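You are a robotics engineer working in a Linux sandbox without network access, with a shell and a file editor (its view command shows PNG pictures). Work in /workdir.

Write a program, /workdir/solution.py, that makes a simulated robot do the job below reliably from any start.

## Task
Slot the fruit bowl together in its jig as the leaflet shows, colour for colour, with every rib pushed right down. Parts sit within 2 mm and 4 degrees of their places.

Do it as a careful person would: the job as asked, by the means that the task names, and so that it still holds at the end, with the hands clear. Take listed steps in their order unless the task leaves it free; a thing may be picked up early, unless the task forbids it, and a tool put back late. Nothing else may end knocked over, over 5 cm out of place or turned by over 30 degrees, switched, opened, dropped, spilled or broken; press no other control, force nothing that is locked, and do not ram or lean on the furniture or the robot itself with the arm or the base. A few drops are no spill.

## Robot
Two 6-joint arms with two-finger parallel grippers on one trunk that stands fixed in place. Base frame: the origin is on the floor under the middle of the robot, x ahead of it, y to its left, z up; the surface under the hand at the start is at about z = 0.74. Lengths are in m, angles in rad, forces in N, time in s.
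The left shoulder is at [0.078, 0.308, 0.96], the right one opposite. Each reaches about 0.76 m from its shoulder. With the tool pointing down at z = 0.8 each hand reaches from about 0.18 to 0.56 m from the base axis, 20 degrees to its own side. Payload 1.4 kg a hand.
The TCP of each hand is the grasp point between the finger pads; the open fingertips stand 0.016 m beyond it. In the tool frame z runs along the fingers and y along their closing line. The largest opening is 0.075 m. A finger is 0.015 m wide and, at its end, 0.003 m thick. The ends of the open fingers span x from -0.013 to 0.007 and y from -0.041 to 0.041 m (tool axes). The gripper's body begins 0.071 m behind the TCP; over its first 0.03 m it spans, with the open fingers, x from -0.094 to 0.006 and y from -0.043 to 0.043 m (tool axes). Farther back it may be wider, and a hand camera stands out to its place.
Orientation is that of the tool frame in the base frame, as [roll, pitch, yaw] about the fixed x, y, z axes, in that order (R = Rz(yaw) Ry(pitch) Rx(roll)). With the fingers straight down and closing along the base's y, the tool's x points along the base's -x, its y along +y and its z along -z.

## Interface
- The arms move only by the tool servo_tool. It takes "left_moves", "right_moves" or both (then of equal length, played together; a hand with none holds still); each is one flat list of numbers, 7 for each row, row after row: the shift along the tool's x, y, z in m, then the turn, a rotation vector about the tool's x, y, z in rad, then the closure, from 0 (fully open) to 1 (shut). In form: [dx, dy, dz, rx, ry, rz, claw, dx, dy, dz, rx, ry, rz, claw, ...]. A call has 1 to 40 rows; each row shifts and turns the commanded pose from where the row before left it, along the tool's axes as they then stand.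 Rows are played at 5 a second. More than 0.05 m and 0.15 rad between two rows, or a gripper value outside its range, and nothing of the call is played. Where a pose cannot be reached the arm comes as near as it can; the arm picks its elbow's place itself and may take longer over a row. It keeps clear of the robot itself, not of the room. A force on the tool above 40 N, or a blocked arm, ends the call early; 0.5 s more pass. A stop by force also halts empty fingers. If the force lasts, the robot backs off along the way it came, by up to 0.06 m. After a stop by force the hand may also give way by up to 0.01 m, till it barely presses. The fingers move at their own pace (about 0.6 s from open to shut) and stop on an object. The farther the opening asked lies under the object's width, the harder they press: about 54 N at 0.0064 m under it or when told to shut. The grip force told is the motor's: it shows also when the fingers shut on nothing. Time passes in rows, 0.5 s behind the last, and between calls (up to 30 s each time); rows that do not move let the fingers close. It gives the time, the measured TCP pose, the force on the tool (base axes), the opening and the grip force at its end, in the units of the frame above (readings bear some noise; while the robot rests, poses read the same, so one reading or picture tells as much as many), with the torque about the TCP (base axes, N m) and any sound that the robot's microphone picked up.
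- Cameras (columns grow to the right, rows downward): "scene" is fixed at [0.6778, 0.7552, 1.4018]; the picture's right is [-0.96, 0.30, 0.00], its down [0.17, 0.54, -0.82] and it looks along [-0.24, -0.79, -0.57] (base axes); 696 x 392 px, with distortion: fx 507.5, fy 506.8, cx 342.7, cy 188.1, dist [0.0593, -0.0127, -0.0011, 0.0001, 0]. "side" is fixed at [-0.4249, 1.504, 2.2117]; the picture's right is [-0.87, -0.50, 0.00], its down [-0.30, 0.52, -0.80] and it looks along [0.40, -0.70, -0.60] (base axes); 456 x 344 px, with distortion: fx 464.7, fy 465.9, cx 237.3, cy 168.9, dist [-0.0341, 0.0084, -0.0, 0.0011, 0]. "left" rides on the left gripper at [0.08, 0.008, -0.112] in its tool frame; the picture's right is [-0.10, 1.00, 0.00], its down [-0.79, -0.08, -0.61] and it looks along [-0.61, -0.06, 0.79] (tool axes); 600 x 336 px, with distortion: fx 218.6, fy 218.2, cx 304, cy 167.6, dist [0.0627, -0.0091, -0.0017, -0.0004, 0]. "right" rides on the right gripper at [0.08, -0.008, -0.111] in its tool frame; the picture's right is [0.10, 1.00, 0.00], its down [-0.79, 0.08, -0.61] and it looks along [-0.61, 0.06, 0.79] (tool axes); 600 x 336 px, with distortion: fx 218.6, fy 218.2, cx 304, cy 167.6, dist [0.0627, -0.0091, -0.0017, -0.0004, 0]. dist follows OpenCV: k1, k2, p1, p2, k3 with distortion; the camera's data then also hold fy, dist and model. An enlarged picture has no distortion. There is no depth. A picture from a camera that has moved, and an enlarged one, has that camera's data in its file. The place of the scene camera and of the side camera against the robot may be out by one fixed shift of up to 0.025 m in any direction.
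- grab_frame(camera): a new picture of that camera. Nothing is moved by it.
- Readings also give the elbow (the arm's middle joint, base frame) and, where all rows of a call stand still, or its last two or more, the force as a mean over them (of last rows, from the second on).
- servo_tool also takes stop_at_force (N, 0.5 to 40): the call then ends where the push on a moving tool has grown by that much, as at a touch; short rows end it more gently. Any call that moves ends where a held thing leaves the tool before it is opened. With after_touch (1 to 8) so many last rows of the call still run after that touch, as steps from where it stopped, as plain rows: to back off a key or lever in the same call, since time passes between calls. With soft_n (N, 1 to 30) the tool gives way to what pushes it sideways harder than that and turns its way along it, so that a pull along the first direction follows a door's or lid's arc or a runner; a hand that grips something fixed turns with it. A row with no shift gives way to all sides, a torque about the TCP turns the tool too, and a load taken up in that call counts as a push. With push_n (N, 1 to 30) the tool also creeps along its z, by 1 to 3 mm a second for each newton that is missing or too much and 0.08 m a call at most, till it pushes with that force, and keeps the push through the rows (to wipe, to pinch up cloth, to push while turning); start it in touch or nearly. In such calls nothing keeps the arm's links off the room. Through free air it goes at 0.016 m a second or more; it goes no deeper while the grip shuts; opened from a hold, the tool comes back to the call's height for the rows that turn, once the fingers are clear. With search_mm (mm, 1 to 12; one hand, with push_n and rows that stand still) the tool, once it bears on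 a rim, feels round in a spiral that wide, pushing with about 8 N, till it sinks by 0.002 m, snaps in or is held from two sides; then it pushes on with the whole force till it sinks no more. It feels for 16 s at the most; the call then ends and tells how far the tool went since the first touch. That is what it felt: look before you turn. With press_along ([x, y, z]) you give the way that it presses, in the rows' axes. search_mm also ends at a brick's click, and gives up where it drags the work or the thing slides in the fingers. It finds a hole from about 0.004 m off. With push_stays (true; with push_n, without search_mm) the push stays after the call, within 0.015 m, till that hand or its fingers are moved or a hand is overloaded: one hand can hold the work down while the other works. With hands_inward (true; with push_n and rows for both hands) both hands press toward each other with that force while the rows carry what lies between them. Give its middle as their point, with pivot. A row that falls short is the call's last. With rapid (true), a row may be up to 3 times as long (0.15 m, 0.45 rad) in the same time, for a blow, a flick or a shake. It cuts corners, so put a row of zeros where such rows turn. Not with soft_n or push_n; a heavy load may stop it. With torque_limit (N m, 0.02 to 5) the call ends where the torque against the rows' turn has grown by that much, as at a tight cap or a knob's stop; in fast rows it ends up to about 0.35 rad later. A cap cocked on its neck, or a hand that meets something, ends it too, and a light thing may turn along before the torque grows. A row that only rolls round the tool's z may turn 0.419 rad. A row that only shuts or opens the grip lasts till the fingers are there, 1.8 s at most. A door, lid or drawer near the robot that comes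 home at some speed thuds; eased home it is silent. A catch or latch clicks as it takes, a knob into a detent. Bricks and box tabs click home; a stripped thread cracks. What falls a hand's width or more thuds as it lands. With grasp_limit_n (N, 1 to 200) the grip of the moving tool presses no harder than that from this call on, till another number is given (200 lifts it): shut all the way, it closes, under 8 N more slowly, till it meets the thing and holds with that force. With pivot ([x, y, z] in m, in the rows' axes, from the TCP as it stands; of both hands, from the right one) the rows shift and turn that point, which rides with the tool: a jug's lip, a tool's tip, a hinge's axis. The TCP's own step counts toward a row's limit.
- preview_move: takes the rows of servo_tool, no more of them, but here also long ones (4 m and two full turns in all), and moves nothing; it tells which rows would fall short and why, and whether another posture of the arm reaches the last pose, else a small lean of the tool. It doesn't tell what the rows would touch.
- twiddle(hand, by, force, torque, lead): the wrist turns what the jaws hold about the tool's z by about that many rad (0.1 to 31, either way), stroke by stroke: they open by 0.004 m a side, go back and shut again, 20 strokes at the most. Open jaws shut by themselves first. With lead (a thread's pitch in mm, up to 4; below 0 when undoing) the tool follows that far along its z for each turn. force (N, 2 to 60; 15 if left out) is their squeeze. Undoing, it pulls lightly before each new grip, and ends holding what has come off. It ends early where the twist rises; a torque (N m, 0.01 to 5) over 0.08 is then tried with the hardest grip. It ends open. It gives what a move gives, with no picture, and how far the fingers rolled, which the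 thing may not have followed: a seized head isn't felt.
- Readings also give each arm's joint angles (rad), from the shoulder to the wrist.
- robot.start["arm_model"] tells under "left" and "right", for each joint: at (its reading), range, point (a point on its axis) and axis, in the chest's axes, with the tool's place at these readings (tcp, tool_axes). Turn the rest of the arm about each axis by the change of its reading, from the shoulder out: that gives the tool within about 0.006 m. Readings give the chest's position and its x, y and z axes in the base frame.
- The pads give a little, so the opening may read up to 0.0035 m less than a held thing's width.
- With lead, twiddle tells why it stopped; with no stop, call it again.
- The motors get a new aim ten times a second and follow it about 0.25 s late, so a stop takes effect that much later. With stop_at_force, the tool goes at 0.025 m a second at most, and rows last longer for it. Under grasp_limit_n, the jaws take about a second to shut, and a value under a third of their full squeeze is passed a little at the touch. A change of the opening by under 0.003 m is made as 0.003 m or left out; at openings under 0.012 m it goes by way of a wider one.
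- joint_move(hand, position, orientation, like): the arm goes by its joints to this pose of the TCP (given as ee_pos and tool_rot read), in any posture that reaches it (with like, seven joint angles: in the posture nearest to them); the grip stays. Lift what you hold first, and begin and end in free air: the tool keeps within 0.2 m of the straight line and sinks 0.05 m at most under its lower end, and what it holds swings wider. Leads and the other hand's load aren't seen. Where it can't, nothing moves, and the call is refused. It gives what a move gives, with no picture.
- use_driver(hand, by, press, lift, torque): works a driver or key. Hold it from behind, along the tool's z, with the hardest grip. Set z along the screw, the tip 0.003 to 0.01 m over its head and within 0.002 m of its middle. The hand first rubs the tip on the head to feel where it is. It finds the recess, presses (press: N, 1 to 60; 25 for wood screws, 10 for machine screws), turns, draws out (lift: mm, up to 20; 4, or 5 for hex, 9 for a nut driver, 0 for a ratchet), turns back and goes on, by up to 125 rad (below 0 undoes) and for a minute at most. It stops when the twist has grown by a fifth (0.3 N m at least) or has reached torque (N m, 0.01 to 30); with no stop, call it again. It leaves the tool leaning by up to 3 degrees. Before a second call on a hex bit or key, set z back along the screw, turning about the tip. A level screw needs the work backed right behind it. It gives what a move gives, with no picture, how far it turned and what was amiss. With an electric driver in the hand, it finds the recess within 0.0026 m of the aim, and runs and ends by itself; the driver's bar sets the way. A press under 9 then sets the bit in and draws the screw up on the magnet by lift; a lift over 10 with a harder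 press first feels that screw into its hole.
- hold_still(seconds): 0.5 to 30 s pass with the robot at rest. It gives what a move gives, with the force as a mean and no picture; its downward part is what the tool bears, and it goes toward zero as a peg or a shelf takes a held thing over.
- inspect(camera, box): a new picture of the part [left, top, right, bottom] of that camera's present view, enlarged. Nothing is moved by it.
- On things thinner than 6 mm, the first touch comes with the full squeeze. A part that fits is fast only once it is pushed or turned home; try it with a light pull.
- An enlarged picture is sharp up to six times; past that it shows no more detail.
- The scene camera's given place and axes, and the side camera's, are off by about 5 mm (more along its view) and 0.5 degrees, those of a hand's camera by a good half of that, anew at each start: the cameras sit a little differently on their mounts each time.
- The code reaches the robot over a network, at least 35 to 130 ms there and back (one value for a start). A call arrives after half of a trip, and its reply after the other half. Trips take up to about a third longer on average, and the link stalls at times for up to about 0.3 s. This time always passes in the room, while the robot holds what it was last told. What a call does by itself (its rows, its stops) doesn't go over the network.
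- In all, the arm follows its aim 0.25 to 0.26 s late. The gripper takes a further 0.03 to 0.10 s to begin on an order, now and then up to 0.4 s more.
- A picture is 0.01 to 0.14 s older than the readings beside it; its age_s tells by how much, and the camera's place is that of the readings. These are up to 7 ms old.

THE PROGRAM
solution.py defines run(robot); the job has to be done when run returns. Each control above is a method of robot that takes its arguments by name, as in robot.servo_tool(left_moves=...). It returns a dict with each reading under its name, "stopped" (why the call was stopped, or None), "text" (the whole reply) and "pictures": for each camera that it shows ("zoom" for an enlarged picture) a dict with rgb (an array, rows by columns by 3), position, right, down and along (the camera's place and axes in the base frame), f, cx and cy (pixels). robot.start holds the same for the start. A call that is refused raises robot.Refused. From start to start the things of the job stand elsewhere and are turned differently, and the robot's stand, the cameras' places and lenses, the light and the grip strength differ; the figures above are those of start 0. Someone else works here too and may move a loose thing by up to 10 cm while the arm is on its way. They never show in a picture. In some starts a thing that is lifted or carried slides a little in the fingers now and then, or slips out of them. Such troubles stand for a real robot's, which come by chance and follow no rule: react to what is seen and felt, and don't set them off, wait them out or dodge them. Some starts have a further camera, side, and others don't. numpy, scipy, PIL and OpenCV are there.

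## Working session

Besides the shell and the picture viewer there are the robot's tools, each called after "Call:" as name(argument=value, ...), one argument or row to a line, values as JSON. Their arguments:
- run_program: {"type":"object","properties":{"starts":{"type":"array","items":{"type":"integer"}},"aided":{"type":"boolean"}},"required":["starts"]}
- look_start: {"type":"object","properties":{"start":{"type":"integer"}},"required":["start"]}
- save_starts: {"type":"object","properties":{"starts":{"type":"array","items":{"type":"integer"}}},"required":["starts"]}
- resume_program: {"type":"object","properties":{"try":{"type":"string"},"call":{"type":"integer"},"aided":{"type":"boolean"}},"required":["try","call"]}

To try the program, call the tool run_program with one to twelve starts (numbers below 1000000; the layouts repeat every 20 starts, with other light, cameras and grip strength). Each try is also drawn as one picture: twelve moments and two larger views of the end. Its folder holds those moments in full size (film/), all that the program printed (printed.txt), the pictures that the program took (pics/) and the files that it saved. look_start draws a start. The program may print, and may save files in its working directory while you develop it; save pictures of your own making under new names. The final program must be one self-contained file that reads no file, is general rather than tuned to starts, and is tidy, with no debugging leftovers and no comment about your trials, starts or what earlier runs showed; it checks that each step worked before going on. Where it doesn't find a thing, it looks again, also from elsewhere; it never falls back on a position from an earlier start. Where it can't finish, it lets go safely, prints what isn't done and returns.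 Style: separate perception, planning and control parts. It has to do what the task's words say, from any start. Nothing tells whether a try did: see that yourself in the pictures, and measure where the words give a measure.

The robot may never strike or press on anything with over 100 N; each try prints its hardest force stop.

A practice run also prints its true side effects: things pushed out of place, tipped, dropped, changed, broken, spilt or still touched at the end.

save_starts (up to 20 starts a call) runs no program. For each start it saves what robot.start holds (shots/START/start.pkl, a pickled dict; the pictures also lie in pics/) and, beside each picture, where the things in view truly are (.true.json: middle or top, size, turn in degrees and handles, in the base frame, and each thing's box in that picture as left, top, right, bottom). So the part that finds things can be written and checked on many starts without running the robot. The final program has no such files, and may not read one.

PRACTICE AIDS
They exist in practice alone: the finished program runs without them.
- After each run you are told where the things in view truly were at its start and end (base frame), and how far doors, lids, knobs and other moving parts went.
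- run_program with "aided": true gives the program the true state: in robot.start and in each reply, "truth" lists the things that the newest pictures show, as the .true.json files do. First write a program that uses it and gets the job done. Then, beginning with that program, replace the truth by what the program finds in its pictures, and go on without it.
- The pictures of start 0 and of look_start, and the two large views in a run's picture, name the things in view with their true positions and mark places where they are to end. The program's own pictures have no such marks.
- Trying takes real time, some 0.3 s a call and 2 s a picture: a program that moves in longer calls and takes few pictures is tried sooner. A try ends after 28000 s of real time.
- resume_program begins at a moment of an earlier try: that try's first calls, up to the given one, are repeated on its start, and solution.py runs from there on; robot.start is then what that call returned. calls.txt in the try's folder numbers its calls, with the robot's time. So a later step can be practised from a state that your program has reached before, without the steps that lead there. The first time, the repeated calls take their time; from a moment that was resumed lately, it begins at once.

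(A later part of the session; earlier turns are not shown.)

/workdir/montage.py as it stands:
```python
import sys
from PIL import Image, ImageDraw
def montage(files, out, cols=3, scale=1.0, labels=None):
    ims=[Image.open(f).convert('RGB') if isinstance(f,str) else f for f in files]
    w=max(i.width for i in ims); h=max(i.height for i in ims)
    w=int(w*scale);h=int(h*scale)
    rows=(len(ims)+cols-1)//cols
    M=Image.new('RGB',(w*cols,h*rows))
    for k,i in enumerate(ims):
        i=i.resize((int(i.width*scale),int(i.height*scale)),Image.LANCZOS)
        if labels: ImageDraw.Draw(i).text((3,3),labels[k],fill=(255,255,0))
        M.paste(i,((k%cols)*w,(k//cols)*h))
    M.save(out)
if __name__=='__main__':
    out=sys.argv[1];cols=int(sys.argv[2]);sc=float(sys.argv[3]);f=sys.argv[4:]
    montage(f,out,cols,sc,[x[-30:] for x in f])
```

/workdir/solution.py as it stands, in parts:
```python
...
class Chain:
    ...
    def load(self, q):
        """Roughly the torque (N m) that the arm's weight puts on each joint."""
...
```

```bash
cd /workdir && cat src/g_control.py src/h_job.py devtail.py dv.py build.py
```

```text
# ======================================================================================
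# Control: one arm
# ======================================================================================

class Trouble(Exception):
    """A step did not work."""


class Arm:
    """Moves one hand to true poses, making up for the friction in its soft joints."""

    LAG = np.array([4.5, 15, 9, 7, 9, 7]) * 1e-3

    def __init__(self, robot, side):
        self.robot, self.side = robot, side
        self.chain = Chain(robot.start, side)
        self.read(robot.start)
        self.camera = robot.start["pictures"][side]
        self.calibration = Calibration(self.chain, inv(self.chain.forward(self.q)) @ camera_pose(self.camera), self.q)
        self.lag = np.array([-self.LAG, self.LAG])
        self.eye, self.hand = Body(), Body(modelled=False)
        self.opening = WIDEST
        self.rib = self.grip = None
        self.take_aim()

    def read(self, reply):
        self.reading = reply[f"{self.side}_ee_pos"], reply[f"{self.side}_tool_rot"]
        self.angles = reply[f"{self.side}_joint angles"]
        self.width, self.force = reply[f"{self.side}_width"] / MM, np.array(reply[f"{self.side}_ft_force"])
        tool = frame(self.reading[0], Rotation.from_euler("xyz", self.reading[1]).as_matrix())
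        self.q = self.chain.posture(tool, np.array(self.angles)[self.chain.used])

    def update(self):
        """Puts the camera, the gripper and its load where the joints now say."""
        self.calibration.moved(self.q)
        self.eye.pose = self.calibration.eye()
        self.follow_eye()
        if self.rib:
            self.rib.pose = self.eye.pose @ self.grip

    def follow_eye(self):
        self.hand.pose = self.eye.pose @ inv(self.calibration.mount())
        self.hand.solids = gripper(max(self.opening, THICKNESS if self.rib else 0)).solids

    def hold(self):
        """The tool's pose in the frame of the rib that it holds."""
        return inv(self.calibration.mount() @ self.grip)

    def room(self, tool, points):
        space = room(self.hand.solids, tool, points)
        return min(space, room([self.rib.pattern.hull], tool @ inv(self.hold()), points)) if self.rib else space

    def take_aim(self):
        """Makes the commanded pose a known one: the pose that the hand has."""
        self.aim = self.q
        self.read(self.robot.joint_move(hand=self.side, position=list(self.reading[0]),
                                        orientation=list(self.reading[1]), like=list(self.angles)))
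        self.update()

    def play(self, aims):
        """Commands these postures, one a row."""
        poses = [self.chain.forward(self.aim)]
        for pose in self.chain.forward(np.array(aims)):
            poses += line(poses[-1], pose, 45, 8)
        poses = np.array(poses)
        rows = np.c_[gap(poses[:-1], poses[1:]), np.full(len(poses) - 1, 1 - self.opening / WIDEST)]
        for part in np.array_split(rows, (len(rows) + 39) // 40):
            reply = self.robot.servo_tool(**{f"{self.side}_moves": part.ravel().tolist()})
            self.read(reply)
            if reply["stopped"]:
                self.take_aim()
                raise Trouble(f"the {self.side} arm stopped: {reply['stopped']}")
        self.aim = aims[-1]
        keep("play", self, reply)
        self.update()

    def set_opening(self, opening):
        self.opening = opening
        self.play([self.aim] * 2)

    def move(self, tools, speed=25, free=True):
        """Goes through these true tool poses, gently at both ends, at up to `speed` mm a row."""
        path = np.r_[[self.q], self.calibration.posture(np.array(tools))[0]]
        poses = self.chain.forward(path)
        length = np.r_[0, np.cumsum(np.linalg.norm(gap(poses[:-1], poses[1:]) * (1, 1, 1, 0.2, 0.2, 0.2), axis=1))]
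        pace = np.linspace(0, 1, int(1.5 * length[-1] / (speed * MM)) + 3)
        stations = length[-1] * pace ** 2 * (3 - 2 * pace)
        path = np.transpose([np.interp(stations, length, angles) for angles in path.T])
        sense, aims = np.zeros(6), []
        for before, q in zip(path, path[1:]):
            sense = np.clip(sense + (q - before) / 0.0015, -1, 1)
            aims.append(q + np.abs(sense) * self.lag[(sense > 0).astype(int), range(6)])
            self.calibration.moved(before)
        self.play(aims)
        if free:
            self.learn_lag(np.where(np.abs(sense) == 1, sense, 0))

    def learn_lag(self, sense):
        for joint in np.flatnonzero(sense):
            way = int(sense[joint] > 0)
            seen = np.clip(sense[joint] * (self.aim - self.q)[joint], 0, 2.2 * self.LAG[joint])
            self.lag[way, joint] += 0.3 * (sense[joint] * seen - self.lag[way, joint])

    def settle(self, goal, tolerance, tries=5):
        """Brings the held rib, or else the tool, within the tolerance of a pose close by."""
        attached = inv(self.hold()) if self.rib else np.eye(4)
        for _ in range(tries):
            error = gap(self.hand.pose @ attached, goal)
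            note("  settle", self.side, error / U6)
            if (np.abs(error) < tolerance).all():
                return True
            turns = correction(self.chain.jacobian(self.q, attached)[1], error, tolerance)
            sense = np.where(np.abs(turns) > 4e-4, np.sign(turns), 0)
            play = self.calibration.play + sense * self.calibration.BACKLASH
            lead = np.clip(sense * (self.aim - self.q), np.abs(self.lag[(sense > 0).astype(int), range(6)]), 3 * self.LAG)
            aim = np.where(sense == 0, (self.q + self.aim) / 2, self.q + turns + play + sense * lead)
            self.play([(aim + self.aim) / 2, aim])
        return False

    def view(self, focus=None):
        """A picture of the hand's camera, enlarged round the points `focus` if they are given."""
        if focus is None:
            picture = self.robot.grab_frame(camera=self.side)["pictures"][self.side]
        else:
            size = np.array(self.camera["rgb"].shape[1::-1])
            seen = carry(inv(self.eye.pose), focus)
            pixels = seen[:, :2] / np.maximum(seen[:, 2:], NEAR) * self.camera["f"] + (self.camera["cx"], self.camera["cy"])
            span = size * np.clip(((pixels.max(0) - pixels.min(0) + 16) / size).max(), 0.25, 0.9)
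            low = np.clip((pixels.max(0) + pixels.min(0) - span) / 2, 0, size - span)
            box = np.r_[low, low + span].round().astype(int).tolist()
            picture = self.robot.inspect(camera=self.side, box=box)["pictures"]["zoom"]
        self.q = self.chain.posture(camera_pose(picture) @ inv(self.calibration.told_mount), self.q)
        self.update()
        return View(picture, self.eye, picture["f"] / self.camera["f"])


# ======================================================================================
# Control: the job
# ======================================================================================

class Job:
    def __init__(self, robot):
        self.robot = robot
        self.arms = [Arm(robot, "left"), Arm(robot, "right")]
        self.jig, self.racks, self.ribs, self.seated = None, [], [], {}

    def other(self, arm):
        return self.arms[arm is self.arms[0]]

    def things(self):
        return [self.jig] + self.racks + self.ribs

    def obstacles(self, arm):
        return cloud([body for body in self.things() if body is not arm.rib] + [self.other(arm).hand])

    def travel(self, arm, goal):
        way = way_between(arm, arm.hand.pose, goal, self.obstacles(arm))
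        if way is None:
            raise Trouble(f"the {arm.side} hand has no free way")
        arm.move(way)

    def look(self, arms, loose=(), focus=None, loaded=False):
        """Fixes the cameras, the held ribs and the loose things; gives the fit."""
        views = [arm.view(None if arm.rib else focus) for arm in arms]
        beliefs = [Belief(body, spread) for body, spread in loose]
        for arm in arms:
            doubt = sigma(5, 1.2) if loaded and arm.rib else np.maximum(2 * arm.calibration.doubt(), sigma(1.5, 0.4))
            beliefs.append(Belief(arm.eye, doubt))
            if arm.rib:
                beliefs.append(Belief(arm.rib, sigma((3, 1, 3), (0.8, 3, 0.8)), arm.eye, frame(arm.hold()[:3, 3])))
        bodies = self.things() + [arm.hand for arm in self.arms]
        keep("before", self, views, beliefs)
        fit = Fit(views, bodies, beliefs, (10, 6, 4, 3), lambda: [arm.follow_eye() for arm in arms])
        keep("after", self, views, fit, bodies)
        fixed = [body for body in self.things() if body not in fit.free]
        fit.poses = {body: body.pose for body in fit.free}
        for arm in arms:
            note(" eye", arm.side, gap(arm.calibration.eye(), arm.eye.pose) / U6, "sup %.2f" % fit.support(*fixed, eye=arm.eye))
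            if arm.rib:
                note(" grip", gap(arm.eye.pose @ arm.grip, arm.rib.pose) / U6, "sup", np.array([fit.support(arm.rib, eye=a.eye) for a in arms]), "doubt", fit.doubt(arm.rib) / U6)
                arm.grip = inv(arm.eye.pose) @ arm.rib.pose
            if fit.support(*fixed, eye=arm.eye) > 0.4 and not (loaded and arm.rib):
                arm.calibration.learn(arm.eye.pose, fit.covariance_of(arm.eye))
            arm.update()
        return fit

    def first_look(self, arm):
        view = arm.view()
        told = arm.eye.pose
        turns = [frame(R=turn(np.array(step) * DEG)) for step in
                 itertools.product(range(-10, 11), range(-10, 11), range(-6, 7, 2))]
        motions = told @ np.array(turns) @ inv(told)
        scores = search(view, [self.jig, arm.hand], [self.jig], motions, 3)
        found = []
        for pose in best_apart(inv(motions) @ told, scores, 4, 1, 2.5):
            arm.eye.pose = pose
            fit = Fit([view], [self.jig, arm.hand], [Belief(arm.eye, sigma(20, 4))], (8, 6, 4, 3), arm.follow_eye)
            found.append((fit.support(self.jig), arm.eye.pose, fit.covariance_of(arm.eye)))
        support, pose, covariance = max(found, key=lambda entry: entry[0])
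        note("first look", arm.side, np.array([entry[0] for entry in found]), gap(told, pose) / U6)
        if support < 0.5:
            raise Trouble("the jig is not seen")
        arm.calibration.learn(pose, covariance)
        arm.update()

    def heading_to(self, arm, angle):
        """The heading that looks at the jig from this far round to the arm's own side."""
        yaw = np.arctan2(self.jig.pose[1, 0], self.jig.pose[0, 0])
        return yaw + angle * DEG * (-1 if arm.side == "left" else 1)

    def survey(self):
        picture = self.robot.start["pictures"]["scene"]
        self.jig = find_jig(View(picture, Body(pose=camera_pose(picture))))
        middle = self.jig.pose[:3, 3]
        for arm in self.arms:
            for angle, elevation, distance in ((50, 55, 420), (75, 45, 380), (45, 38, 400)):
                self.travel(arm, vantage(arm, middle, self.heading_to(arm, angle), self.obstacles(arm), elevation, distance))
                self.first_look(arm)
        names = {p.name: p for p in PATTERNS}
        for kind, y, woods in (("long", 265, "walnut padauk maple walnut maple padauk"), ("short", -281, "padauk oak maple maple walnut oak padauk")):
            woods = woods.split()
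            rack = Body(rack_solids(len(woods)), self.jig.pose @ shift(y=y * MM))
            self.racks.append(rack)
            self.ribs += [Rib(names[f"{kind} {wood} rib"], rack.pose @ slot) for wood, slot in zip(woods, rack_slots(len(woods)))]
        self.look(self.arms)

    def stand_back(self, arm):
        self.travel(arm, vantage(arm, self.jig.pose[:3, 3], self.heading_to(arm, 65), self.obstacles(arm), 42, 470))

    def watch(self, arm):
        self.travel(arm, vantage(arm, self.jig.pose[:3, 3], self.heading_to(arm, 50), self.obstacles(arm), 36, 350))

    def grasp(self, arm, rib, hold, opening, helper=None):
        """Comes down on the rib and pinches it."""
        arm.opening = opening
        loose = [] if helper else [(rib, sigma((4, 1, 0.3), (2, 0.3, 0.7)))]
        lookers = [arm] + ([helper] if helper else [])
        self.travel(arm, raised(rib.pose @ FLIP @ hold if helper else rib.pose @ hold, 45 * MM))
        for height in (24 * MM, 0):
            self.look(lookers, loose)
            goal = raised(rib.pose @ FLIP @ hold if helper else rib.pose @ hold, height)
            arm.move(line(arm.hand.pose, goal, 5), 12)
            arm.settle(goal, sigma((1.5, 1.2, 1.5), 1.2), 4)
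        self.look(lookers, loose)
        if helper:
            rib.pose = rib.pose @ FLIP
        hold = inv(rib.pose) @ arm.hand.pose
        note("grasp", arm.side, gap(goal, arm.hand.pose) / U6)
        arm.set_opening(0)
        note("width", arm.width)
        if not 2 < arm.width < THICKNESS + 2:
            raise Trouble(f"the {arm.side} hand missed the {rib.pattern.name}")
        hold = tool_pose(hold[:3, 3] * (1, 0, 1), 0, np.arctan2(hold[0, 2], -hold[2, 2]))
        if helper:
            helper.rib = None
        arm.rib, arm.grip = rib, inv(hold @ arm.calibration.mount())
        arm.update()

    def rise(self, arm, height):
        arm.move(line(arm.hand.pose, raised(arm.hand.pose, height), 5), 15)

    def hand_over(self, giver, taker, route):
        rib = giver.rib
        place = meeting_place(giver, giver.hold(), taker, route.place_hold, route.seat, self.jig)
        self.travel(giver, place @ FLIP @ giver.hold())
        self.grasp(taker, rib, route.place_hold, HANDOVER_OPENING, giver)
        giver.set_opening(HANDOVER_OPENING)
        self.rise(giver, 40 * MM)

    def align(self, arm, goal, focus):
        tolerance = sigma((0.7, 0.6, 2.5), (1.2, 0.8, 0.3))
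        for _ in range(4):
            self.look(self.arms, focus=focus)
            error = gap(arm.rib.pose, goal)
            note(" align", error / U6)
            if (np.abs(error) < 1.3 * tolerance).all():
                return True
            arm.settle(goal, tolerance, 3)
        return False

    def insert(self, arm, seat):
        rib, watcher = arm.rib, self.other(arm)
        first, gate = rib.pattern.entry_heights()
        self.travel(arm, raised(seat, first + 25 * MM) @ arm.hold())
        watcher.opening = WIDEST
        self.watch(watcher)
        focus = np.r_[self.jig.solids[1].corners, self.jig.solids[2].corners]
        focus = np.r_[carry(self.jig.pose, focus), rib.points(seat), rib.points(raised(seat, first))]
        self.look(self.arms, focus=focus)
        for height in (first + 4 * MM, gate + 4 * MM):
            arm.move(line(arm.hand.pose, raised(seat, height) @ arm.hold(), 4), 8)
            self.align(arm, raised(seat, height), focus)
        points = self.obstacles(arm)
        low = next(h for h in np.arange(0, 30) * MM if room(gripper(RELEASE_OPENING).solids, raised(seat, h + 1e-9) @ arm.hold(), points) > 0.5 * MM)
        note("low", low / MM)
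        arm.move(line(arm.hand.pose, raised(seat, low) @ arm.hold(), 3), 5, free=False)
        for k in range(4):
            fit = self.look(self.arms, focus=focus, loaded=True)
            error = gap(seat, fit.poses[rib])
            note("pushed", k, error / U6, "model", gap(seat, rib.pose) / U6, "F", arm.force, "lag", (arm.aim - arm.q) * 1000)
            if low > 0 and error[2] < low + 2 * MM:
                break
            if k < 3:
                arm.play([arm.chain.solve(raised(arm.chain.forward(arm.aim), -5 * MM), arm.aim)[0]])
        arm.play([(arm.aim + arm.q) / 2, arm.q])
        arm.rib, rib.pose = None, fit.poses[rib]
        arm.set_opening(RELEASE_OPENING)
        self.rise(arm, 35 * MM)
        rib.pose = seat @ nudge(gap(seat, rib.pose) * 0.5)
        fit = self.look(self.arms, [(rib, sigma((1, 1, 5), (1.5, 2, 0.4)))], focus)
        note("RELEASED", rib.pattern.name, gap(seat, rib.pose) / U6, "sup %.2f" % fit.support(rib))

    def fit_rib(self, rib, seat):
        route = Route(self.arms, rib, seat, cloud([body for body in self.things() if body is not rib]))
        note("ROUTE", rib.pattern.name, route.picker.side, route.pick_hold[:3, 3] / MM, route.placer.side, route.place_hold[:3, 3] / MM, route.cost)
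        rib.pose = route.source
        self.stand_back(self.other(route.picker))
        self.grasp(route.picker, rib, route.pick_hold, PICK_OPENING)
        self.rise(route.picker, 30 * MM)
        if route.placer is not route.picker:
            self.hand_over(route.picker, route.placer, route)
            self.stand_back(route.picker)
        self.insert(route.placer, route.seat)
        self.seated[rib] = seat

    def assemble(self):
        self.survey()
        for pattern in PATTERNS[:LIMIT]:
            for seat in pattern.seats():
                rib = next(rib for rib in self.ribs if rib.pattern is pattern and rib not in self.seated)
                self.fit_rib(rib, self.jig.pose @ seat)
        for arm in self.arms:
            self.stand_back(arm)


def run(robot):
    Job(robot).assemble()

# ---- development only ----
import pickle as _pk, time as _time, traceback as _tb
np.set_printoptions(precision=1,suppress=True,linewidth=220,floatmode='fixed')
U6=sigma(1,1)
_LOG=[];_N=dict(call=0,look=0,t0=_time.time())
def note(*a):
    with open('log.txt','a') as f: print('%4d'%_N['call'],*[np.round(x,2).tolist() if isinstance(x,np.ndarray) and np.abs(x).max()<1.01 and len(x)<6 else x for x in a],file=f)
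def _overlay(view,m,sc):
    im=np.clip(view.rgb,0,255).astype(np.uint8)[:,:,::-1].copy()
    for p,s in zip(np.round(m.pixels).astype(int),sc): im[p[1],p[0]]=(0,255,0) if s>0.4 else (255,0,255)
    return im
def keep(tag,*a):
    if tag=='play':
        arm,r=a;_LOG.append(dict(tag=tag,call=_N['call'],side=arm.side,q=arm.q,aim=arm.aim,F=arm.force,tq=r[arm.side+'_wrist_torque'],w=arm.width,t=r['t'],text=r['text'] if 'sound' in r['text'].lower() or 'hear' in r['text'].lower() else ''))
    if tag in('before','after'):
        job=a[0];_LOG.append(dict(tag=tag,call=_N['call'],eyes={m.side:m.eye.pose for m in job.arms},q={m.side:m.q for m in job.arms},aim={m.side:m.aim for m in job.arms},play={m.side:m.calibration.play for m in job.arms},
            state={m.side:m.calibration.state.copy() for m in job.arms},opening={m.side:m.opening for m in job.arms},held={m.side:job.ribs.index(m.rib) if m.rib else None for m in job.arms},
            ribs=[(r.pattern.name,r.pose) for r in job.ribs],jig=job.jig.pose,racks=[r.pose for r in job.racks]))
    if tag=='after':
        fit=a[2];ims=[_overlay(m.view,m,s) for m,s in zip(fit.marks,fit.scores)]
        ims=[cv2.copyMakeBorder(i,0,max(j.shape[0] for j in ims)-i.shape[0],0,0,0) for i in ims]
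        if ims: cv2.imwrite('look%04d.jpg'%_N['call'],np.hstack(ims),[cv2.IMWRITE_JPEG_QUALITY,90])
class _Robot:
    def __init__(s,r): s._r=r;s.start=r.start;s.Refused=r.Refused
    def __getattr__(s,n):
        def f(**k):
            _N['call']+=1;r=getattr(s._r,n)(**k)
            if r.get('stopped'): note('STOPPED',r['stopped'],r['text'][:300])
            if n=='servo_tool':
                extra=[l for l in r['text'].split('\n') if not l.startswith(('t:','left','right','chest'))]
                if extra: note('TEXT',extra)
            return r
        return f
_run=run
def run(robot):
    try: _run(_Robot(robot))
    except Exception: note(_tb.format_exc());print(_tb.format_exc()[-600:])
    note('real time',round(_time.time()-_N['t0']))
    _pk.dump(({k:v for k,v in robot.start.items() if k!='pictures'},_LOG),open('log.pkl','wb'))
import json,pickle,glob,os,sys,time
for _f in sorted(glob.glob('/workdir/src/*.py')): exec(compile(open(_f).read(),_f,'exec'))
np.set_printoptions(precision=3,suppress=True,linewidth=220)
def note(*a): print(*a)
def keep(*a,**k): pass
def loadpic(f):
    c=json.load(open(f+'.json'));c['rgb']=cv2.imread(f+'.png')[:,:,::-1].copy();return c
def told(c):
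    U,_,V=np.linalg.svd(np.array([c['right'],c['down'],c['along']]).T);return frame(c['position'],U@V)
def overlay(view,bodies,scale=1,reach=4):
    m=Marks(view,bodies,reach)
    im=cv2.resize(np.clip(view.rgb,0,255).astype(np.uint8)[:,:,::-1],None,fx=scale,fy=scale,interpolation=cv2.INTER_CUBIC).copy()
    if m.bodies:
        pl,sc=m.match(np.zeros(len(m.pixels)),1.0)
        for p,s in zip(m.pixels,sc):
            q=np.round((p+0.5)*scale-0.5).astype(int)
            im[max(0,q[1]-(scale>1)):q[1]+1,max(0,q[0]-(scale>1)):q[0]+1]=(0,255,0) if s>0.4 else (255,0,255)
    return im
def sheet(ims,out,cols=3):
    h=max(i.shape[0] for i in ims);w=max(i.shape[1] for i in ims)
    M=np.zeros((h*((len(ims)+cols-1)//cols),w*cols,3),np.uint8)
    for k,i in enumerate(ims): M[(k//cols)*h:(k//cols)*h+i.shape[0],(k%cols)*w:(k%cols)*w+i.shape[1]]=i
    cv2.imwrite(out,M)
def load_start(n): return pickle.load(open(f'/workdir/shots/{n}/start.pkl','rb'))
def true_jig(n): return frame([0.532,-0.045+{1:-.05,13:-.05,6:-.1,11:-.1,12:-.1}.get(n%20,0),0.749],turn(Z*-6*DEG))
U6=sigma(1,1)
import glob,sys,re
src=''.join(open(f).read() for f in sorted(glob.glob('/workdir/src/*.py')))
if 'final' in sys.argv:
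    src=''.join(l for l in src.splitlines(True) if not re.match(r'\s*(note|keep)\(',l))
else:
    src+=open('/workdir/devtail.py').read()+'\n'.join(a for a in sys.argv[1:])+'\n'
compile(src,'solution.py','exec')
open('/workdir/solution.py','w').write(src)
```

```bash
cd /workdir && cat /tmp/plan_test.py; ls runs | tail -3; ls runs/010*/ | head -8; python3 montage.py m1.png 2 1 start0/pics/000_scene.png start0/pics/000_side.png; cat shots/0/pics/000_scene.true.json | head -c 2500
```

```text
exec(open('/workdir/dv.py').read())
class FR:
    def __init__(s,n): s.start=load_start(n)
    def joint_move(s,**k): return s.start
LW='walnut padauk maple walnut maple padauk'.split();SW='padauk oak maple maple walnut oak padauk'.split()
PN={p.name:p for p in PATTERNS}
def desc(h): 
    tip=h@shift(z=0.016);return 'x %.0f z %.0f tilt %.0f'%(tip[0,3]/MM,tip[2,3]/MM,np.degrees(np.arctan2(h[0,2],-h[2,2])))
for n in map(int,sys.argv[1:]):
    r=FR(n);arms=[Arm(r,'left'),Arm(r,'right')];J=true_jig(n);jig=Body(jig_solids(),J)
    RL=Body(rack_solids(6),J@shift(y=.265));RS=Body(rack_solids(7),J@shift(y=-.281))
    ribs=[Rib(PN[f'long {w} rib'],RL.pose@s) for w,s in zip(LW,rack_slots(6))]+[Rib(PN[f'short {w} rib'],RS.pose@s) for w,s in zip(SW,rack_slots(7))]
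    todo=list(ribs)
    for p in PATTERNS:
        for seat in p.seats():
            rib=[b for b in todo if b.pattern is p][0];todo.remove(rib);t=time.time()
            pts=cloud([jig,RL,RS]+[b for b in ribs if b is not rib])
            R=Route(arms,rib,J@seat,pts)
            if not np.isfinite(R.cost): print(p.name,'none');rib.pose=J@seat;continue
            q1=R.picker.calibration.posture(R.source@R.pick_hold)[0];q2=R.placer.calibration.posture(R.seat@R.place_hold)[0]
            print(p.name,(seat[:2,3]/MM),'%.1fs cost %.1f'%(time.time()-t,R.cost),R.picker.side,desc(R.pick_hold),q1.round(1),'room %.0f'%(room(gripper(20).solids,R.source@R.pick_hold,pts)/MM),'|',R.placer.side,desc(R.place_hold),q2.round(2),'room %.0f'%(room(gripper(14).solids,R.seat@R.place_hold,pts)/MM),'lean %.0f'%(R.seat[2,1]/DEG))
            if R.picker is not R.placer:
                m=meeting_place(R.picker,R.pick_hold,R.placer,R.place_hold,R.seat,jig);print('     meet',None if m is None else gap(J,m)/U6)
            rib.pose=J@seat
008_start0
009_start0
010_start0
calls.txt
film
film.png
log.pkl
log.txt
look0016.jpg
look0019.jpg
look0022.jpg
{"time_s": 0.0, "things": [{"name": "long maple rib", "centre": [0.558, 0.203, 0.785], "size": [0.246, 0.006, 0.071], "yaw": -6.0, "tilt": 0, "foot_top_z": [0.749, 0.82], "box": [241, 272, 398, 322]}, {"name": "long padauk rib", "centre": [0.568, 0.298, 0.785], "size": [0.273, 0.006, 0.071], "yaw": -6.0, "tilt": 0, "foot_top_z": [0.749, 0.82], "box": [232, 317, 426, 377]}, {"name": "long walnut rib", "centre": [0.551, 0.139, 0.785], "size": [0.28, 0.006, 0.071], "yaw": -6.0, "tilt": 0, "foot_top_z": [0.749, 0.82], "box": [230, 244, 397, 296]}, {"name": "long walnut rib", "centre": [0.561, 0.235, 0.785], "size": [0.28, 0.006, 0.071], "yaw": -6.0, "tilt":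 0, "foot_top_z": [0.749, 0.82], "box": [230, 285, 415, 338]}, {"name": "long padauk rib", "centre": [0.555, 0.171, 0.785], "size": [0.273, 0.006, 0.071], "yaw": -6.0, "tilt": 0, "foot_top_z": [0.749, 0.82], "box": [232, 258, 401, 307]}, {"name": "long maple rib", "centre": [0.565, 0.267, 0.785], "size": [0.246, 0.006, 0.071], "yaw": -6.0, "tilt": 0, "foot_top_z": [0.749, 0.82], "box": [243, 302, 410, 355]}, {"name": "short maple rib", "centre": [0.499, -0.356, 0.785], "size": [0.211, 0.006, 0.071], "yaw": -6.0, "tilt": 0, "foot_top_z": [0.749, 0.82], "box": [244, 116, 330, 145]}, {"name": "short oak rib", "centre": [0.509, -0.26, 0.784], "size": [0.238, 0.006, 0.071], "yaw": -6.0, "tilt": 0, "foot_top_z": [0.749, 0.82], "box": [239, 134, 343, 162]}, {"name": "short padauk rib", "centre": [0.493, -0.42, 0.784], "size": [0.247, 0.006, 0.071], "yaw": -6.0, "tilt": 0, "foot_top_z": [0.749, 0.82], "box": [236, 105, 333, 126]}, {"name": "short walnut rib", "centre": [0.506, -0.292, 0.784], "size": [0.248, 0.006, 0.071], "yaw": -6.0, "tilt": 0, "foot_top_z": [0.749, 0.82], "box": [236, 127, 342, 151]}, {"name": "short padauk rib", "centre": [0.513, -0.229, 0.784], "size": [0.247, 0.006, 0.071], "yaw": -6.0, "tilt": 0, "foot_top_z": [0.749, 0.82], "box": [237, 140, 347, 177]}, {"name": "short oak rib", "centre": [0.496, -0.388, 0.784], "size": [0.238, 0.006, 0.071], "yaw": -6.0, "tilt": 0, "foot_top_z": [0.749, 0.82], "box": [237, 110, 333, 143]}, {"name": "short maple rib", "centre": [0.503, -0.324, 0.785], "size": [0.211, 0.006, 0.071], "yaw": -6.0, "tilt": 0, "foot_top_z": [0.749, 0.82], "box": [244, 122, 332, 148]}]}
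```

View /workdir/m1.png

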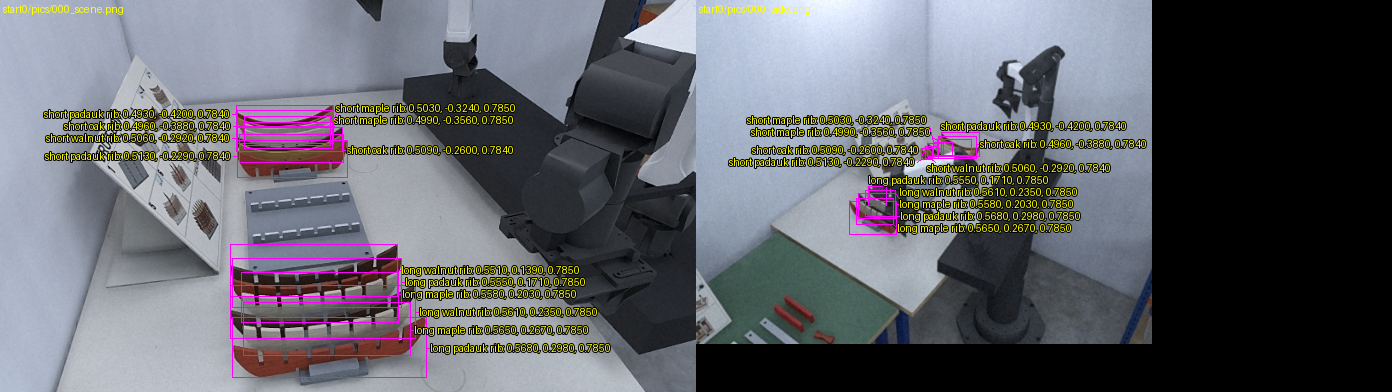

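```bash
cd /workdir && python3 - <<'E'
import json,glob
for n in range(20):
    T={}
    for f in glob.glob(f'shots/{n}/pics/*.true.json'):
        for t in json.load(open(f))['things']: T[tuple(t['centre'])]=t
    L=sorted(T.values(),key=lambda t:t['centre'][1])
    print(n,' '.join(t['name'].split()[0][0]+t['name'].split()[1][0]+str(int(t['size'][0]*1000)) for t in L),L[0]['centre'],L[0]['yaw'],L[-1]['centre'],L[-1]['yaw'])
E
python3 /tmp/plan_test.py 0 6; python3 build.py LIMIT=7
```

```text
0 sp247 so238 sm211 sm211 sw248 so238 sp247 lw280 lp273 lm246 lw280 lm246 lp273 [0.493, -0.42, 0.784] -6.0 [0.568, 0.298, 0.785] -6.0
1 sp247 so238 sm211 sm211 sw248 so238 sp247 lw280 lp273 lm246 lw280 lm246 lp273 [0.493, -0.47, 0.784] -6.0 [0.568, 0.248, 0.785] -6.0
2 sp247 so238 sm211 sm211 sw248 so238 sp247 lw280 lp273 lm246 lw280 lm246 lp273 [0.493, -0.42, 0.784] -6.0 [0.568, 0.298, 0.785] -6.0
3 sp247 so238 sm211 sm211 sw248 so238 sp247 lw280 lp273 lm246 lw280 lm246 lp273 [0.493, -0.42, 0.784] -6.0 [0.568, 0.298, 0.785] -6.0
4 sp247 so238 sm211 sm211 sw248 so238 sp247 lw280 lp273 lm246 lw280 lm246 lp273 [0.493, -0.42, 0.784] -6.0 [0.568, 0.298, 0.785] -6.0
5 sp247 so238 sm211 sm211 sw248 so238 sp247 lw280 lp273 lm246 lw280 lm246 lp273 [0.493, -0.42, 0.784] -6.0 [0.568, 0.298, 0.785] -6.0
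6 sp247 so238 sm211 sm211 sw248 so238 sp247 lw280 lp273 lm246 lw280 lm246 lp273 bt28 [0.493, -0.519, 0.784] -6.0 [0.383, 0.761, 0.748] -84.0
7 sp247 so238 sm211 sm211 sw248 so238 sp247 lw280 lp273 lm246 lw280 lm246 lp273 [0.493, -0.42, 0.784] -6.0 [0.568, 0.298, 0.785] -6.0
8 sp247 so238 sm211 sm211 sw248 so238 sp247 lw280 lp273 lm246 lw280 lm246 lp273 [0.493, -0.42, 0.784] -6.0 [0.568, 0.298, 0.785] -6.0
9 sp247 so238 sm211 sm211 sw248 so238 sp247 lw280 lp273 lm246 lw280 lm246 lp273 [0.493, -0.419, 0.784] -6.0 [0.568, 0.299, 0.785] -6.0
10 sp247 so238 sm211 sm211 sw248 so238 sp247 lw280 lp273 lm246 lw280 lm246 lp273 [0.493, -0.42, 0.784] -6.0 [0.568, 0.298, 0.785] -6.0
11 sp247 so238 sm211 sm211 sw248 so238 sp247 lw280 lp273 lm246 lw280 lm246 lp273 bt28 [0.493, -0.519, 0.784] -6.0 [0.383, 0.761, 0.748] -84.0
12 sp247 so238 sm211 sm211 sw248 so238 sp247 lw280 lp273 lm246 lw280 lm246 lp273 bt28 [0.493, -0.52, 0.784] -6.0 [0.384, 0.761, 0.748] -84.0
13 sp247 so238 sm211 sm211 sw248 so238 sp247 lw280 lp273 lm246 lw280 lm246 lp273 [0.493, -0.47, 0.784] -6.0 [0.568, 0.248, 0.785] -6.0
14 sp247 so238 sm211 sm211 sw248 so238 sp247 lw280 lp273 lm246 lw280 lm246 lp273 [0.493, -0.42, 0.784] -6.0 [0.568, 0.298, 0.785] -6.0
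15 sp247 so238 sm211 sm211 sw248 so238 sp247 lw280 lp273 lm246 lw280 lm246 lp273 [0.493, -0.42, 0.784] -6.0 [0.568, 0.298, 0.785] -6.0
16 sp247 so238 sm211 sm211 sw248 so238 sp247 lw280 lp273 lm246 lw280 lm246 lp273 [0.493, -0.42, 0.784] -6.0 [0.568, 0.298, 0.785] -6.0
17 sp247 so238 sm211 sm211 sw248 so238 sp247 lw280 lp273 lm246 lw280 lm246 lp273 [0.493, -0.42, 0.784] -6.0 [0.568, 0.298, 0.785] -6.0
18 sp247 so238 sm211 sm211 sw248 so238 sp247 lw280 lp273 lm246 lw280 lm246 lp273 [0.493, -0.42, 0.784] -6.0 [0.568, 0.298, 0.785] -6.0
19 sp247 so238 sm211 sm211 sw248 so238 sp247 lw280 lp273 lm246 lw280 lm246 lp273 [0.493, -0.419, 0.784] -6.0 [0.568, 0.299, 0.785] -6.0
long walnut rib [-17.   0.] 2.9s cost 5.7 left x -17 z 17 tilt 35 [0.4 0.7 1.8 0.1 1.7 0.2] room 4 | left x -17 z 17 tilt 35 [ 0.51  1.17  0.83  0.86  1.01 -1.09] room 13 lean 0
long walnut rib [17.  0.] 2.9s cost 7.2 left x -110 z 41 tilt 45 [ 0.1  0.3  2.5 -0.4  1.6  0. ] room 6 | right x -9 z 17 tilt 30 [ 0.38  1.1   0.96  0.82  1.11 -1.03] room 11 lean 0
     meet [-70.  -0. 100.   0.   0.  90.]
long padauk rib [-51.   0.] 3.3s cost 4.5 left x -8 z 26 tilt 25 [0.3 0.8 1.5 0.4 1.6 0.2] room 7 | left x -8 z 26 tilt 25 [ 0.6   1.09  0.92  0.91  1.19 -1.03] room 12 lean 0
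long padauk rib [51.  0.] 2.0s cost 7.9 left x -110 z 43 tilt 35 [-0.1  0.4  2.3 -0.1  1.5 -0.1] room 7 | right x -17 z 22 tilt 40 [ 0.28  1.18  0.83  0.82  0.93 -1.08] room 9 lean 0
     meet [-70.  -0. 100.   0.   0.  90.]
long maple rib [-85.   0.] 3.2s cost 0.0 left x 0 z 28 tilt 25 [0.2 0.8 1.4 0.4 1.6 0.1] room 11 | left x 0 z 28 tilt 25 [ 0.65  0.95  1.17  0.77  1.2  -0.98] room 12 lean 0
long maple rib [85.  0.] 1.6s cost 13.9 left x -42 z 29 tilt 30 [ 0.1  0.6  1.8  0.2  1.5 -0. ] room 19 | right x -76 z 45 tilt 45 [ 0.14  1.2   0.72  0.94  0.82 -1.24] room 6 lean -2
     meet [-70.     20.    100.     -1.571  -1.571  89.99 ]
short walnut rib [0. 0.] 3.9s cost 8.5 right x -102 z 43 tilt 10 [0.  0.5 2.  0.5 1.6 0.1] room 6 | right x -102 z 43 tilt 10 [0.61 0.84 1.31 0.86 1.69 0.7 ] room 4 lean 0
short padauk rib [  0. -34.] 3.5s cost 5.4 right x -34 z 20 tilt 15 [-0.3  0.7  1.7  0.5  1.5 -0.2] room 7 | right x -34 z 20 tilt 15 [0.48 0.93 1.23 0.75 1.72 0.57] room 1 lean 0
short padauk rib [ 0. 34.] 3.6s cost 6.5 right x -34 z 20 tilt 20 [0.2 0.6 1.8 0.4 1.7 0.3] room 7 | right x -34 z 20 tilt 20 [0.61 1.05 1.01 0.8  1.8  0.68] room 0 lean 0
short oak rib [  0. -68.] 3.7s cost 6.4 right x 0 z 29 tilt 20 [-0.2  0.7  1.7  0.4  1.5 -0.1] room 7 | right x 0 z 29 tilt 20 [0.4  0.89 1.29 0.65 1.74 0.48] room 1 lean 0
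short oak rib [ 0. 68.] 3.4s cost 8.4 right x -34 z 30 tilt 25 [0.1 0.5 2.  0.2 1.7 0.2] room 15 | right x -34 z 30 tilt 25 [0.68 1.09 0.91 0.81 1.88 0.74] room -1 lean 0
short maple rib [   0. -102.] 3.4s cost 6.9 right x 0 z 37 tilt 20 [-0.1  0.6  1.7  0.4  1.6 -0. ] room 7 | right x 0 z 37 tilt 20 [0.34 0.81 1.4  0.61 1.72 0.42] room -1 lean 0
short maple rib [  0. 102.] 3.3s cost 10.9 right x -85 z 43 tilt 40 [-0.   0.2  2.5 -0.3  1.6  0.1] room 30 | left x -68 z 47 tilt 10 [0.51 0.93 1.12 0.92 1.64 0.4 ] room -0 lean 0
     meet None
long walnut rib [-17.   0.] 3.2s cost 4.7 right x -26 z 17 tilt 30 [0.7 1.2 0.8 0.8 1.9 0.7] room 5 | right x -26 z 17 tilt 30 [ 0.17  0.84  1.44  0.69  1.07 -1.25] room 12 lean 0
long walnut rib [17.  0.] 3.6s cost 6.9 left x -110 z 41 tilt 50 [ 0.5  0.4  2.4 -0.5  1.8  0.2] room 7 | right x -8 z 11 tilt 20 [ 0.25  1.05  1.04  0.92  1.24 -1.2 ] room 8 lean 0
     meet [-70.  -0. 100.   0.   0.  90.]
long padauk rib [-51.   0.] 3.5s cost 5.9 left x -110 z 43 tilt 40 [ 0.6  0.5  2.1 -0.1  1.9  0.4] room 7 | right x -9 z 16 tilt 30 [ 0.23  0.75  1.63  0.57  1.08 -1.18] room 11 lean 0
     meet [-70.  -0. 100.   0.   0. 100.]
long padauk rib [51.  0.] 3.0s cost 7.0 left x -110 z 43 tilt 35 [ 0.2  0.4  2.2 -0.1  1.7  0.1] room 7 | right x -17 z 22 tilt 40 [ 0.1   1.12  0.94  0.91  0.88 -1.31] room 9 lean 0
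     meet [-70.  -0. 100.   0.   0. 100.]
long maple rib [-85.   0.] 3.2s cost 0.9 left x -26 z 29 tilt 35 [0.4 0.7 1.7 0.1 1.8 0.3] room 10 | left x -26 z 29 tilt 35 [ 0.71  1.08  0.98  0.69  1.08 -0.87] room 11 lean 0
long maple rib [85.  0.] 1.9s cost 13.8 left x -102 z 43 tilt 35 [ 0.3  0.4  2.1 -0.   1.7  0.2] room 30 | right x 8 z 34 tilt 50 [ 0.08  1.27  0.66  0.95  0.72 -1.29] room 6 lean -2
     meet [-70.     -0.    100.     -1.464  -1.745  99.989]
short walnut rib [0. 0.] 4.1s cost 8.5 right x -102 z 43 tilt 10 [-0.2  0.5  1.9  0.6  1.5 -0.1] room 6 | right x -102 z 43 tilt 10 [0.41 0.65 1.64 0.69 1.66 0.5 ] room 4 lean 0
short padauk rib [  0. -34.] 3.7s cost 5.4 right x -34 z 20 tilt 15 [-0.5  0.8  1.5  0.6  1.5 -0.4] room 7 | right x -34 z 20 tilt 15 [0.28 0.78 1.51 0.6  1.67 0.38] room 1 lean 0
short padauk rib [ 0. 34.] 4.0s cost 5.4 right x -34 z 20 tilt 15 [-0.1  0.7  1.7  0.5  1.6  0. ] room 7 | right x -34 z 20 tilt 15 [0.42 0.9  1.3  0.71 1.7  0.51] room 1 lean 0
short oak rib [  0. -68.] 3.9s cost 6.4 right x 0 z 29 tilt 20 [-0.4  0.8  1.5  0.5  1.5 -0.3] room 7 | right x 0 z 29 tilt 20 [0.2  0.77 1.52 0.52 1.67 0.29] room 1 lean 0
short oak rib [ 0. 68.] 4.0s cost 5.2 right x 0 z 25 tilt 20 [-0.1  0.7  1.7  0.4  1.6 -0. ] room 9 | right x 0 z 25 tilt 20 [0.46 1.02 1.06 0.76 1.76 0.53] room -0 lean 0
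short maple rib [   0. -102.] 3.5s cost 6.9 right x 0 z 37 tilt 20 [-0.4  0.7  1.6  0.5  1.5 -0.2] room 7 | right x 0 z 37 tilt 20 [0.13 0.72 1.56 0.51 1.65 0.22] room -1 lean 0
short maple rib [  0. 102.] 4.1s cost 7.5 right x 0 z 37 tilt 20 [-0.3  0.7  1.6  0.5  1.5 -0.2] room 18 | right x 0 z 37 tilt 20 [0.51 1.11 0.82 0.91 1.77 0.59] room -1 lean 0
```

Call:
run_program(
  starts=[0],
)

```text
start 0: the program ran to its end; ended at 680 s after 604 calls; force stops 0; side effects: bowl short is still touched; picture: runs/011_start0/film.png
truly, at the start (base frame, m): long maple rib middle [0.558, 0.203, 0.785], turned -6.0 degrees; long padauk rib middle [0.568, 0.298, 0.785], turned -6.0 degrees; long walnut rib middle [0.551, 0.139, 0.785], turned -6.0 degrees; long walnut rib middle [0.561, 0.235, 0.785], turned -6.0 degrees; long padauk rib middle [0.555, 0.171, 0.785], turned -6.0 degrees; long maple rib middle [0.565, 0.267, 0.785], turned -6.0 degrees; short maple rib middle [0.499, -0.356, 0.785], turned -6.0 degrees; short oak rib middle [0.509, -0.26, 0.784], turned -6.0 degrees; short padauk rib middle [0.493, -0.42, 0.784], turned -6.0 degrees; short walnut rib middle [0.506, -0.292, 0.784], turned -6.0 degrees; short padauk rib middle [0.513, -0.229, 0.784], turned -6.0 degrees; short oak rib middle [0.496, -0.388, 0.784], turned -6.0 degrees; short maple rib middle [0.503, -0.324, 0.785], turned -6.0 degrees
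truly, at the end (base frame, m): long maple rib middle [0.447, -0.036, 0.785], turned -96.0 degrees; long padauk rib middle [0.583, -0.05, 0.785], turned -96.0 degrees; long walnut rib middle [0.515, -0.043, 0.785], turned -96.0 degrees; long walnut rib middle [0.549, -0.046, 0.785], turned -96.0 degrees; long padauk rib middle [0.481, -0.039, 0.785], turned -96.0 degrees; long maple rib middle [0.617, -0.054, 0.785], turned -96.0 degrees; short maple rib middle [0.523, -0.146, 0.797], turned -6.0 degrees; short oak rib middle [0.539, 0.023, 0.784], turned -6.0 degrees; short padauk rib middle [0.528, -0.079, 0.784], turned -6.0 degrees; short walnut rib middle [0.532, -0.045, 0.784], turned -6.0 degrees; short padauk rib middle [0.535, -0.011, 0.784], turned -6.0 degrees; short oak rib middle [0.525, -0.112, 0.785], turned -6.0 degrees; short maple rib middle [0.502, -0.323, 0.813], turned -6.0 degrees; bowl leaflet middle [0.78, -0.167, 0.873], turned -97.0 degrees
obot).assemble()
    ~~~~~~~~~~~~~~~~~~~^^
  File "solution.py", line 1222, in assemble
    self.fit_rib(rib, self.jig.pose @ seat)
    ~~~~~~~~~~~~^^^^^^^^^^^^^^^^^^^^^^^^^^^
  File "solution.py", line 1212, in fit_rib
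    self.hand_over(route.picker, route.placer, route)
    ~~~~~~~~~~~~~~^^^^^^^^^^^^^^^^^^^^^^^^^^^^^^^^^^^
  File "solution.py", line 1156, in hand_over
    self.travel(giver, place @ FLIP @ giver.hold())
                       ~~~~~~^~~~~~
ValueError: matmul: Input operand 0 does not have enough dimensions (has 0, gufunc core with signature (n?,k),(k,m?)->(n?,m?) requires 1)
```

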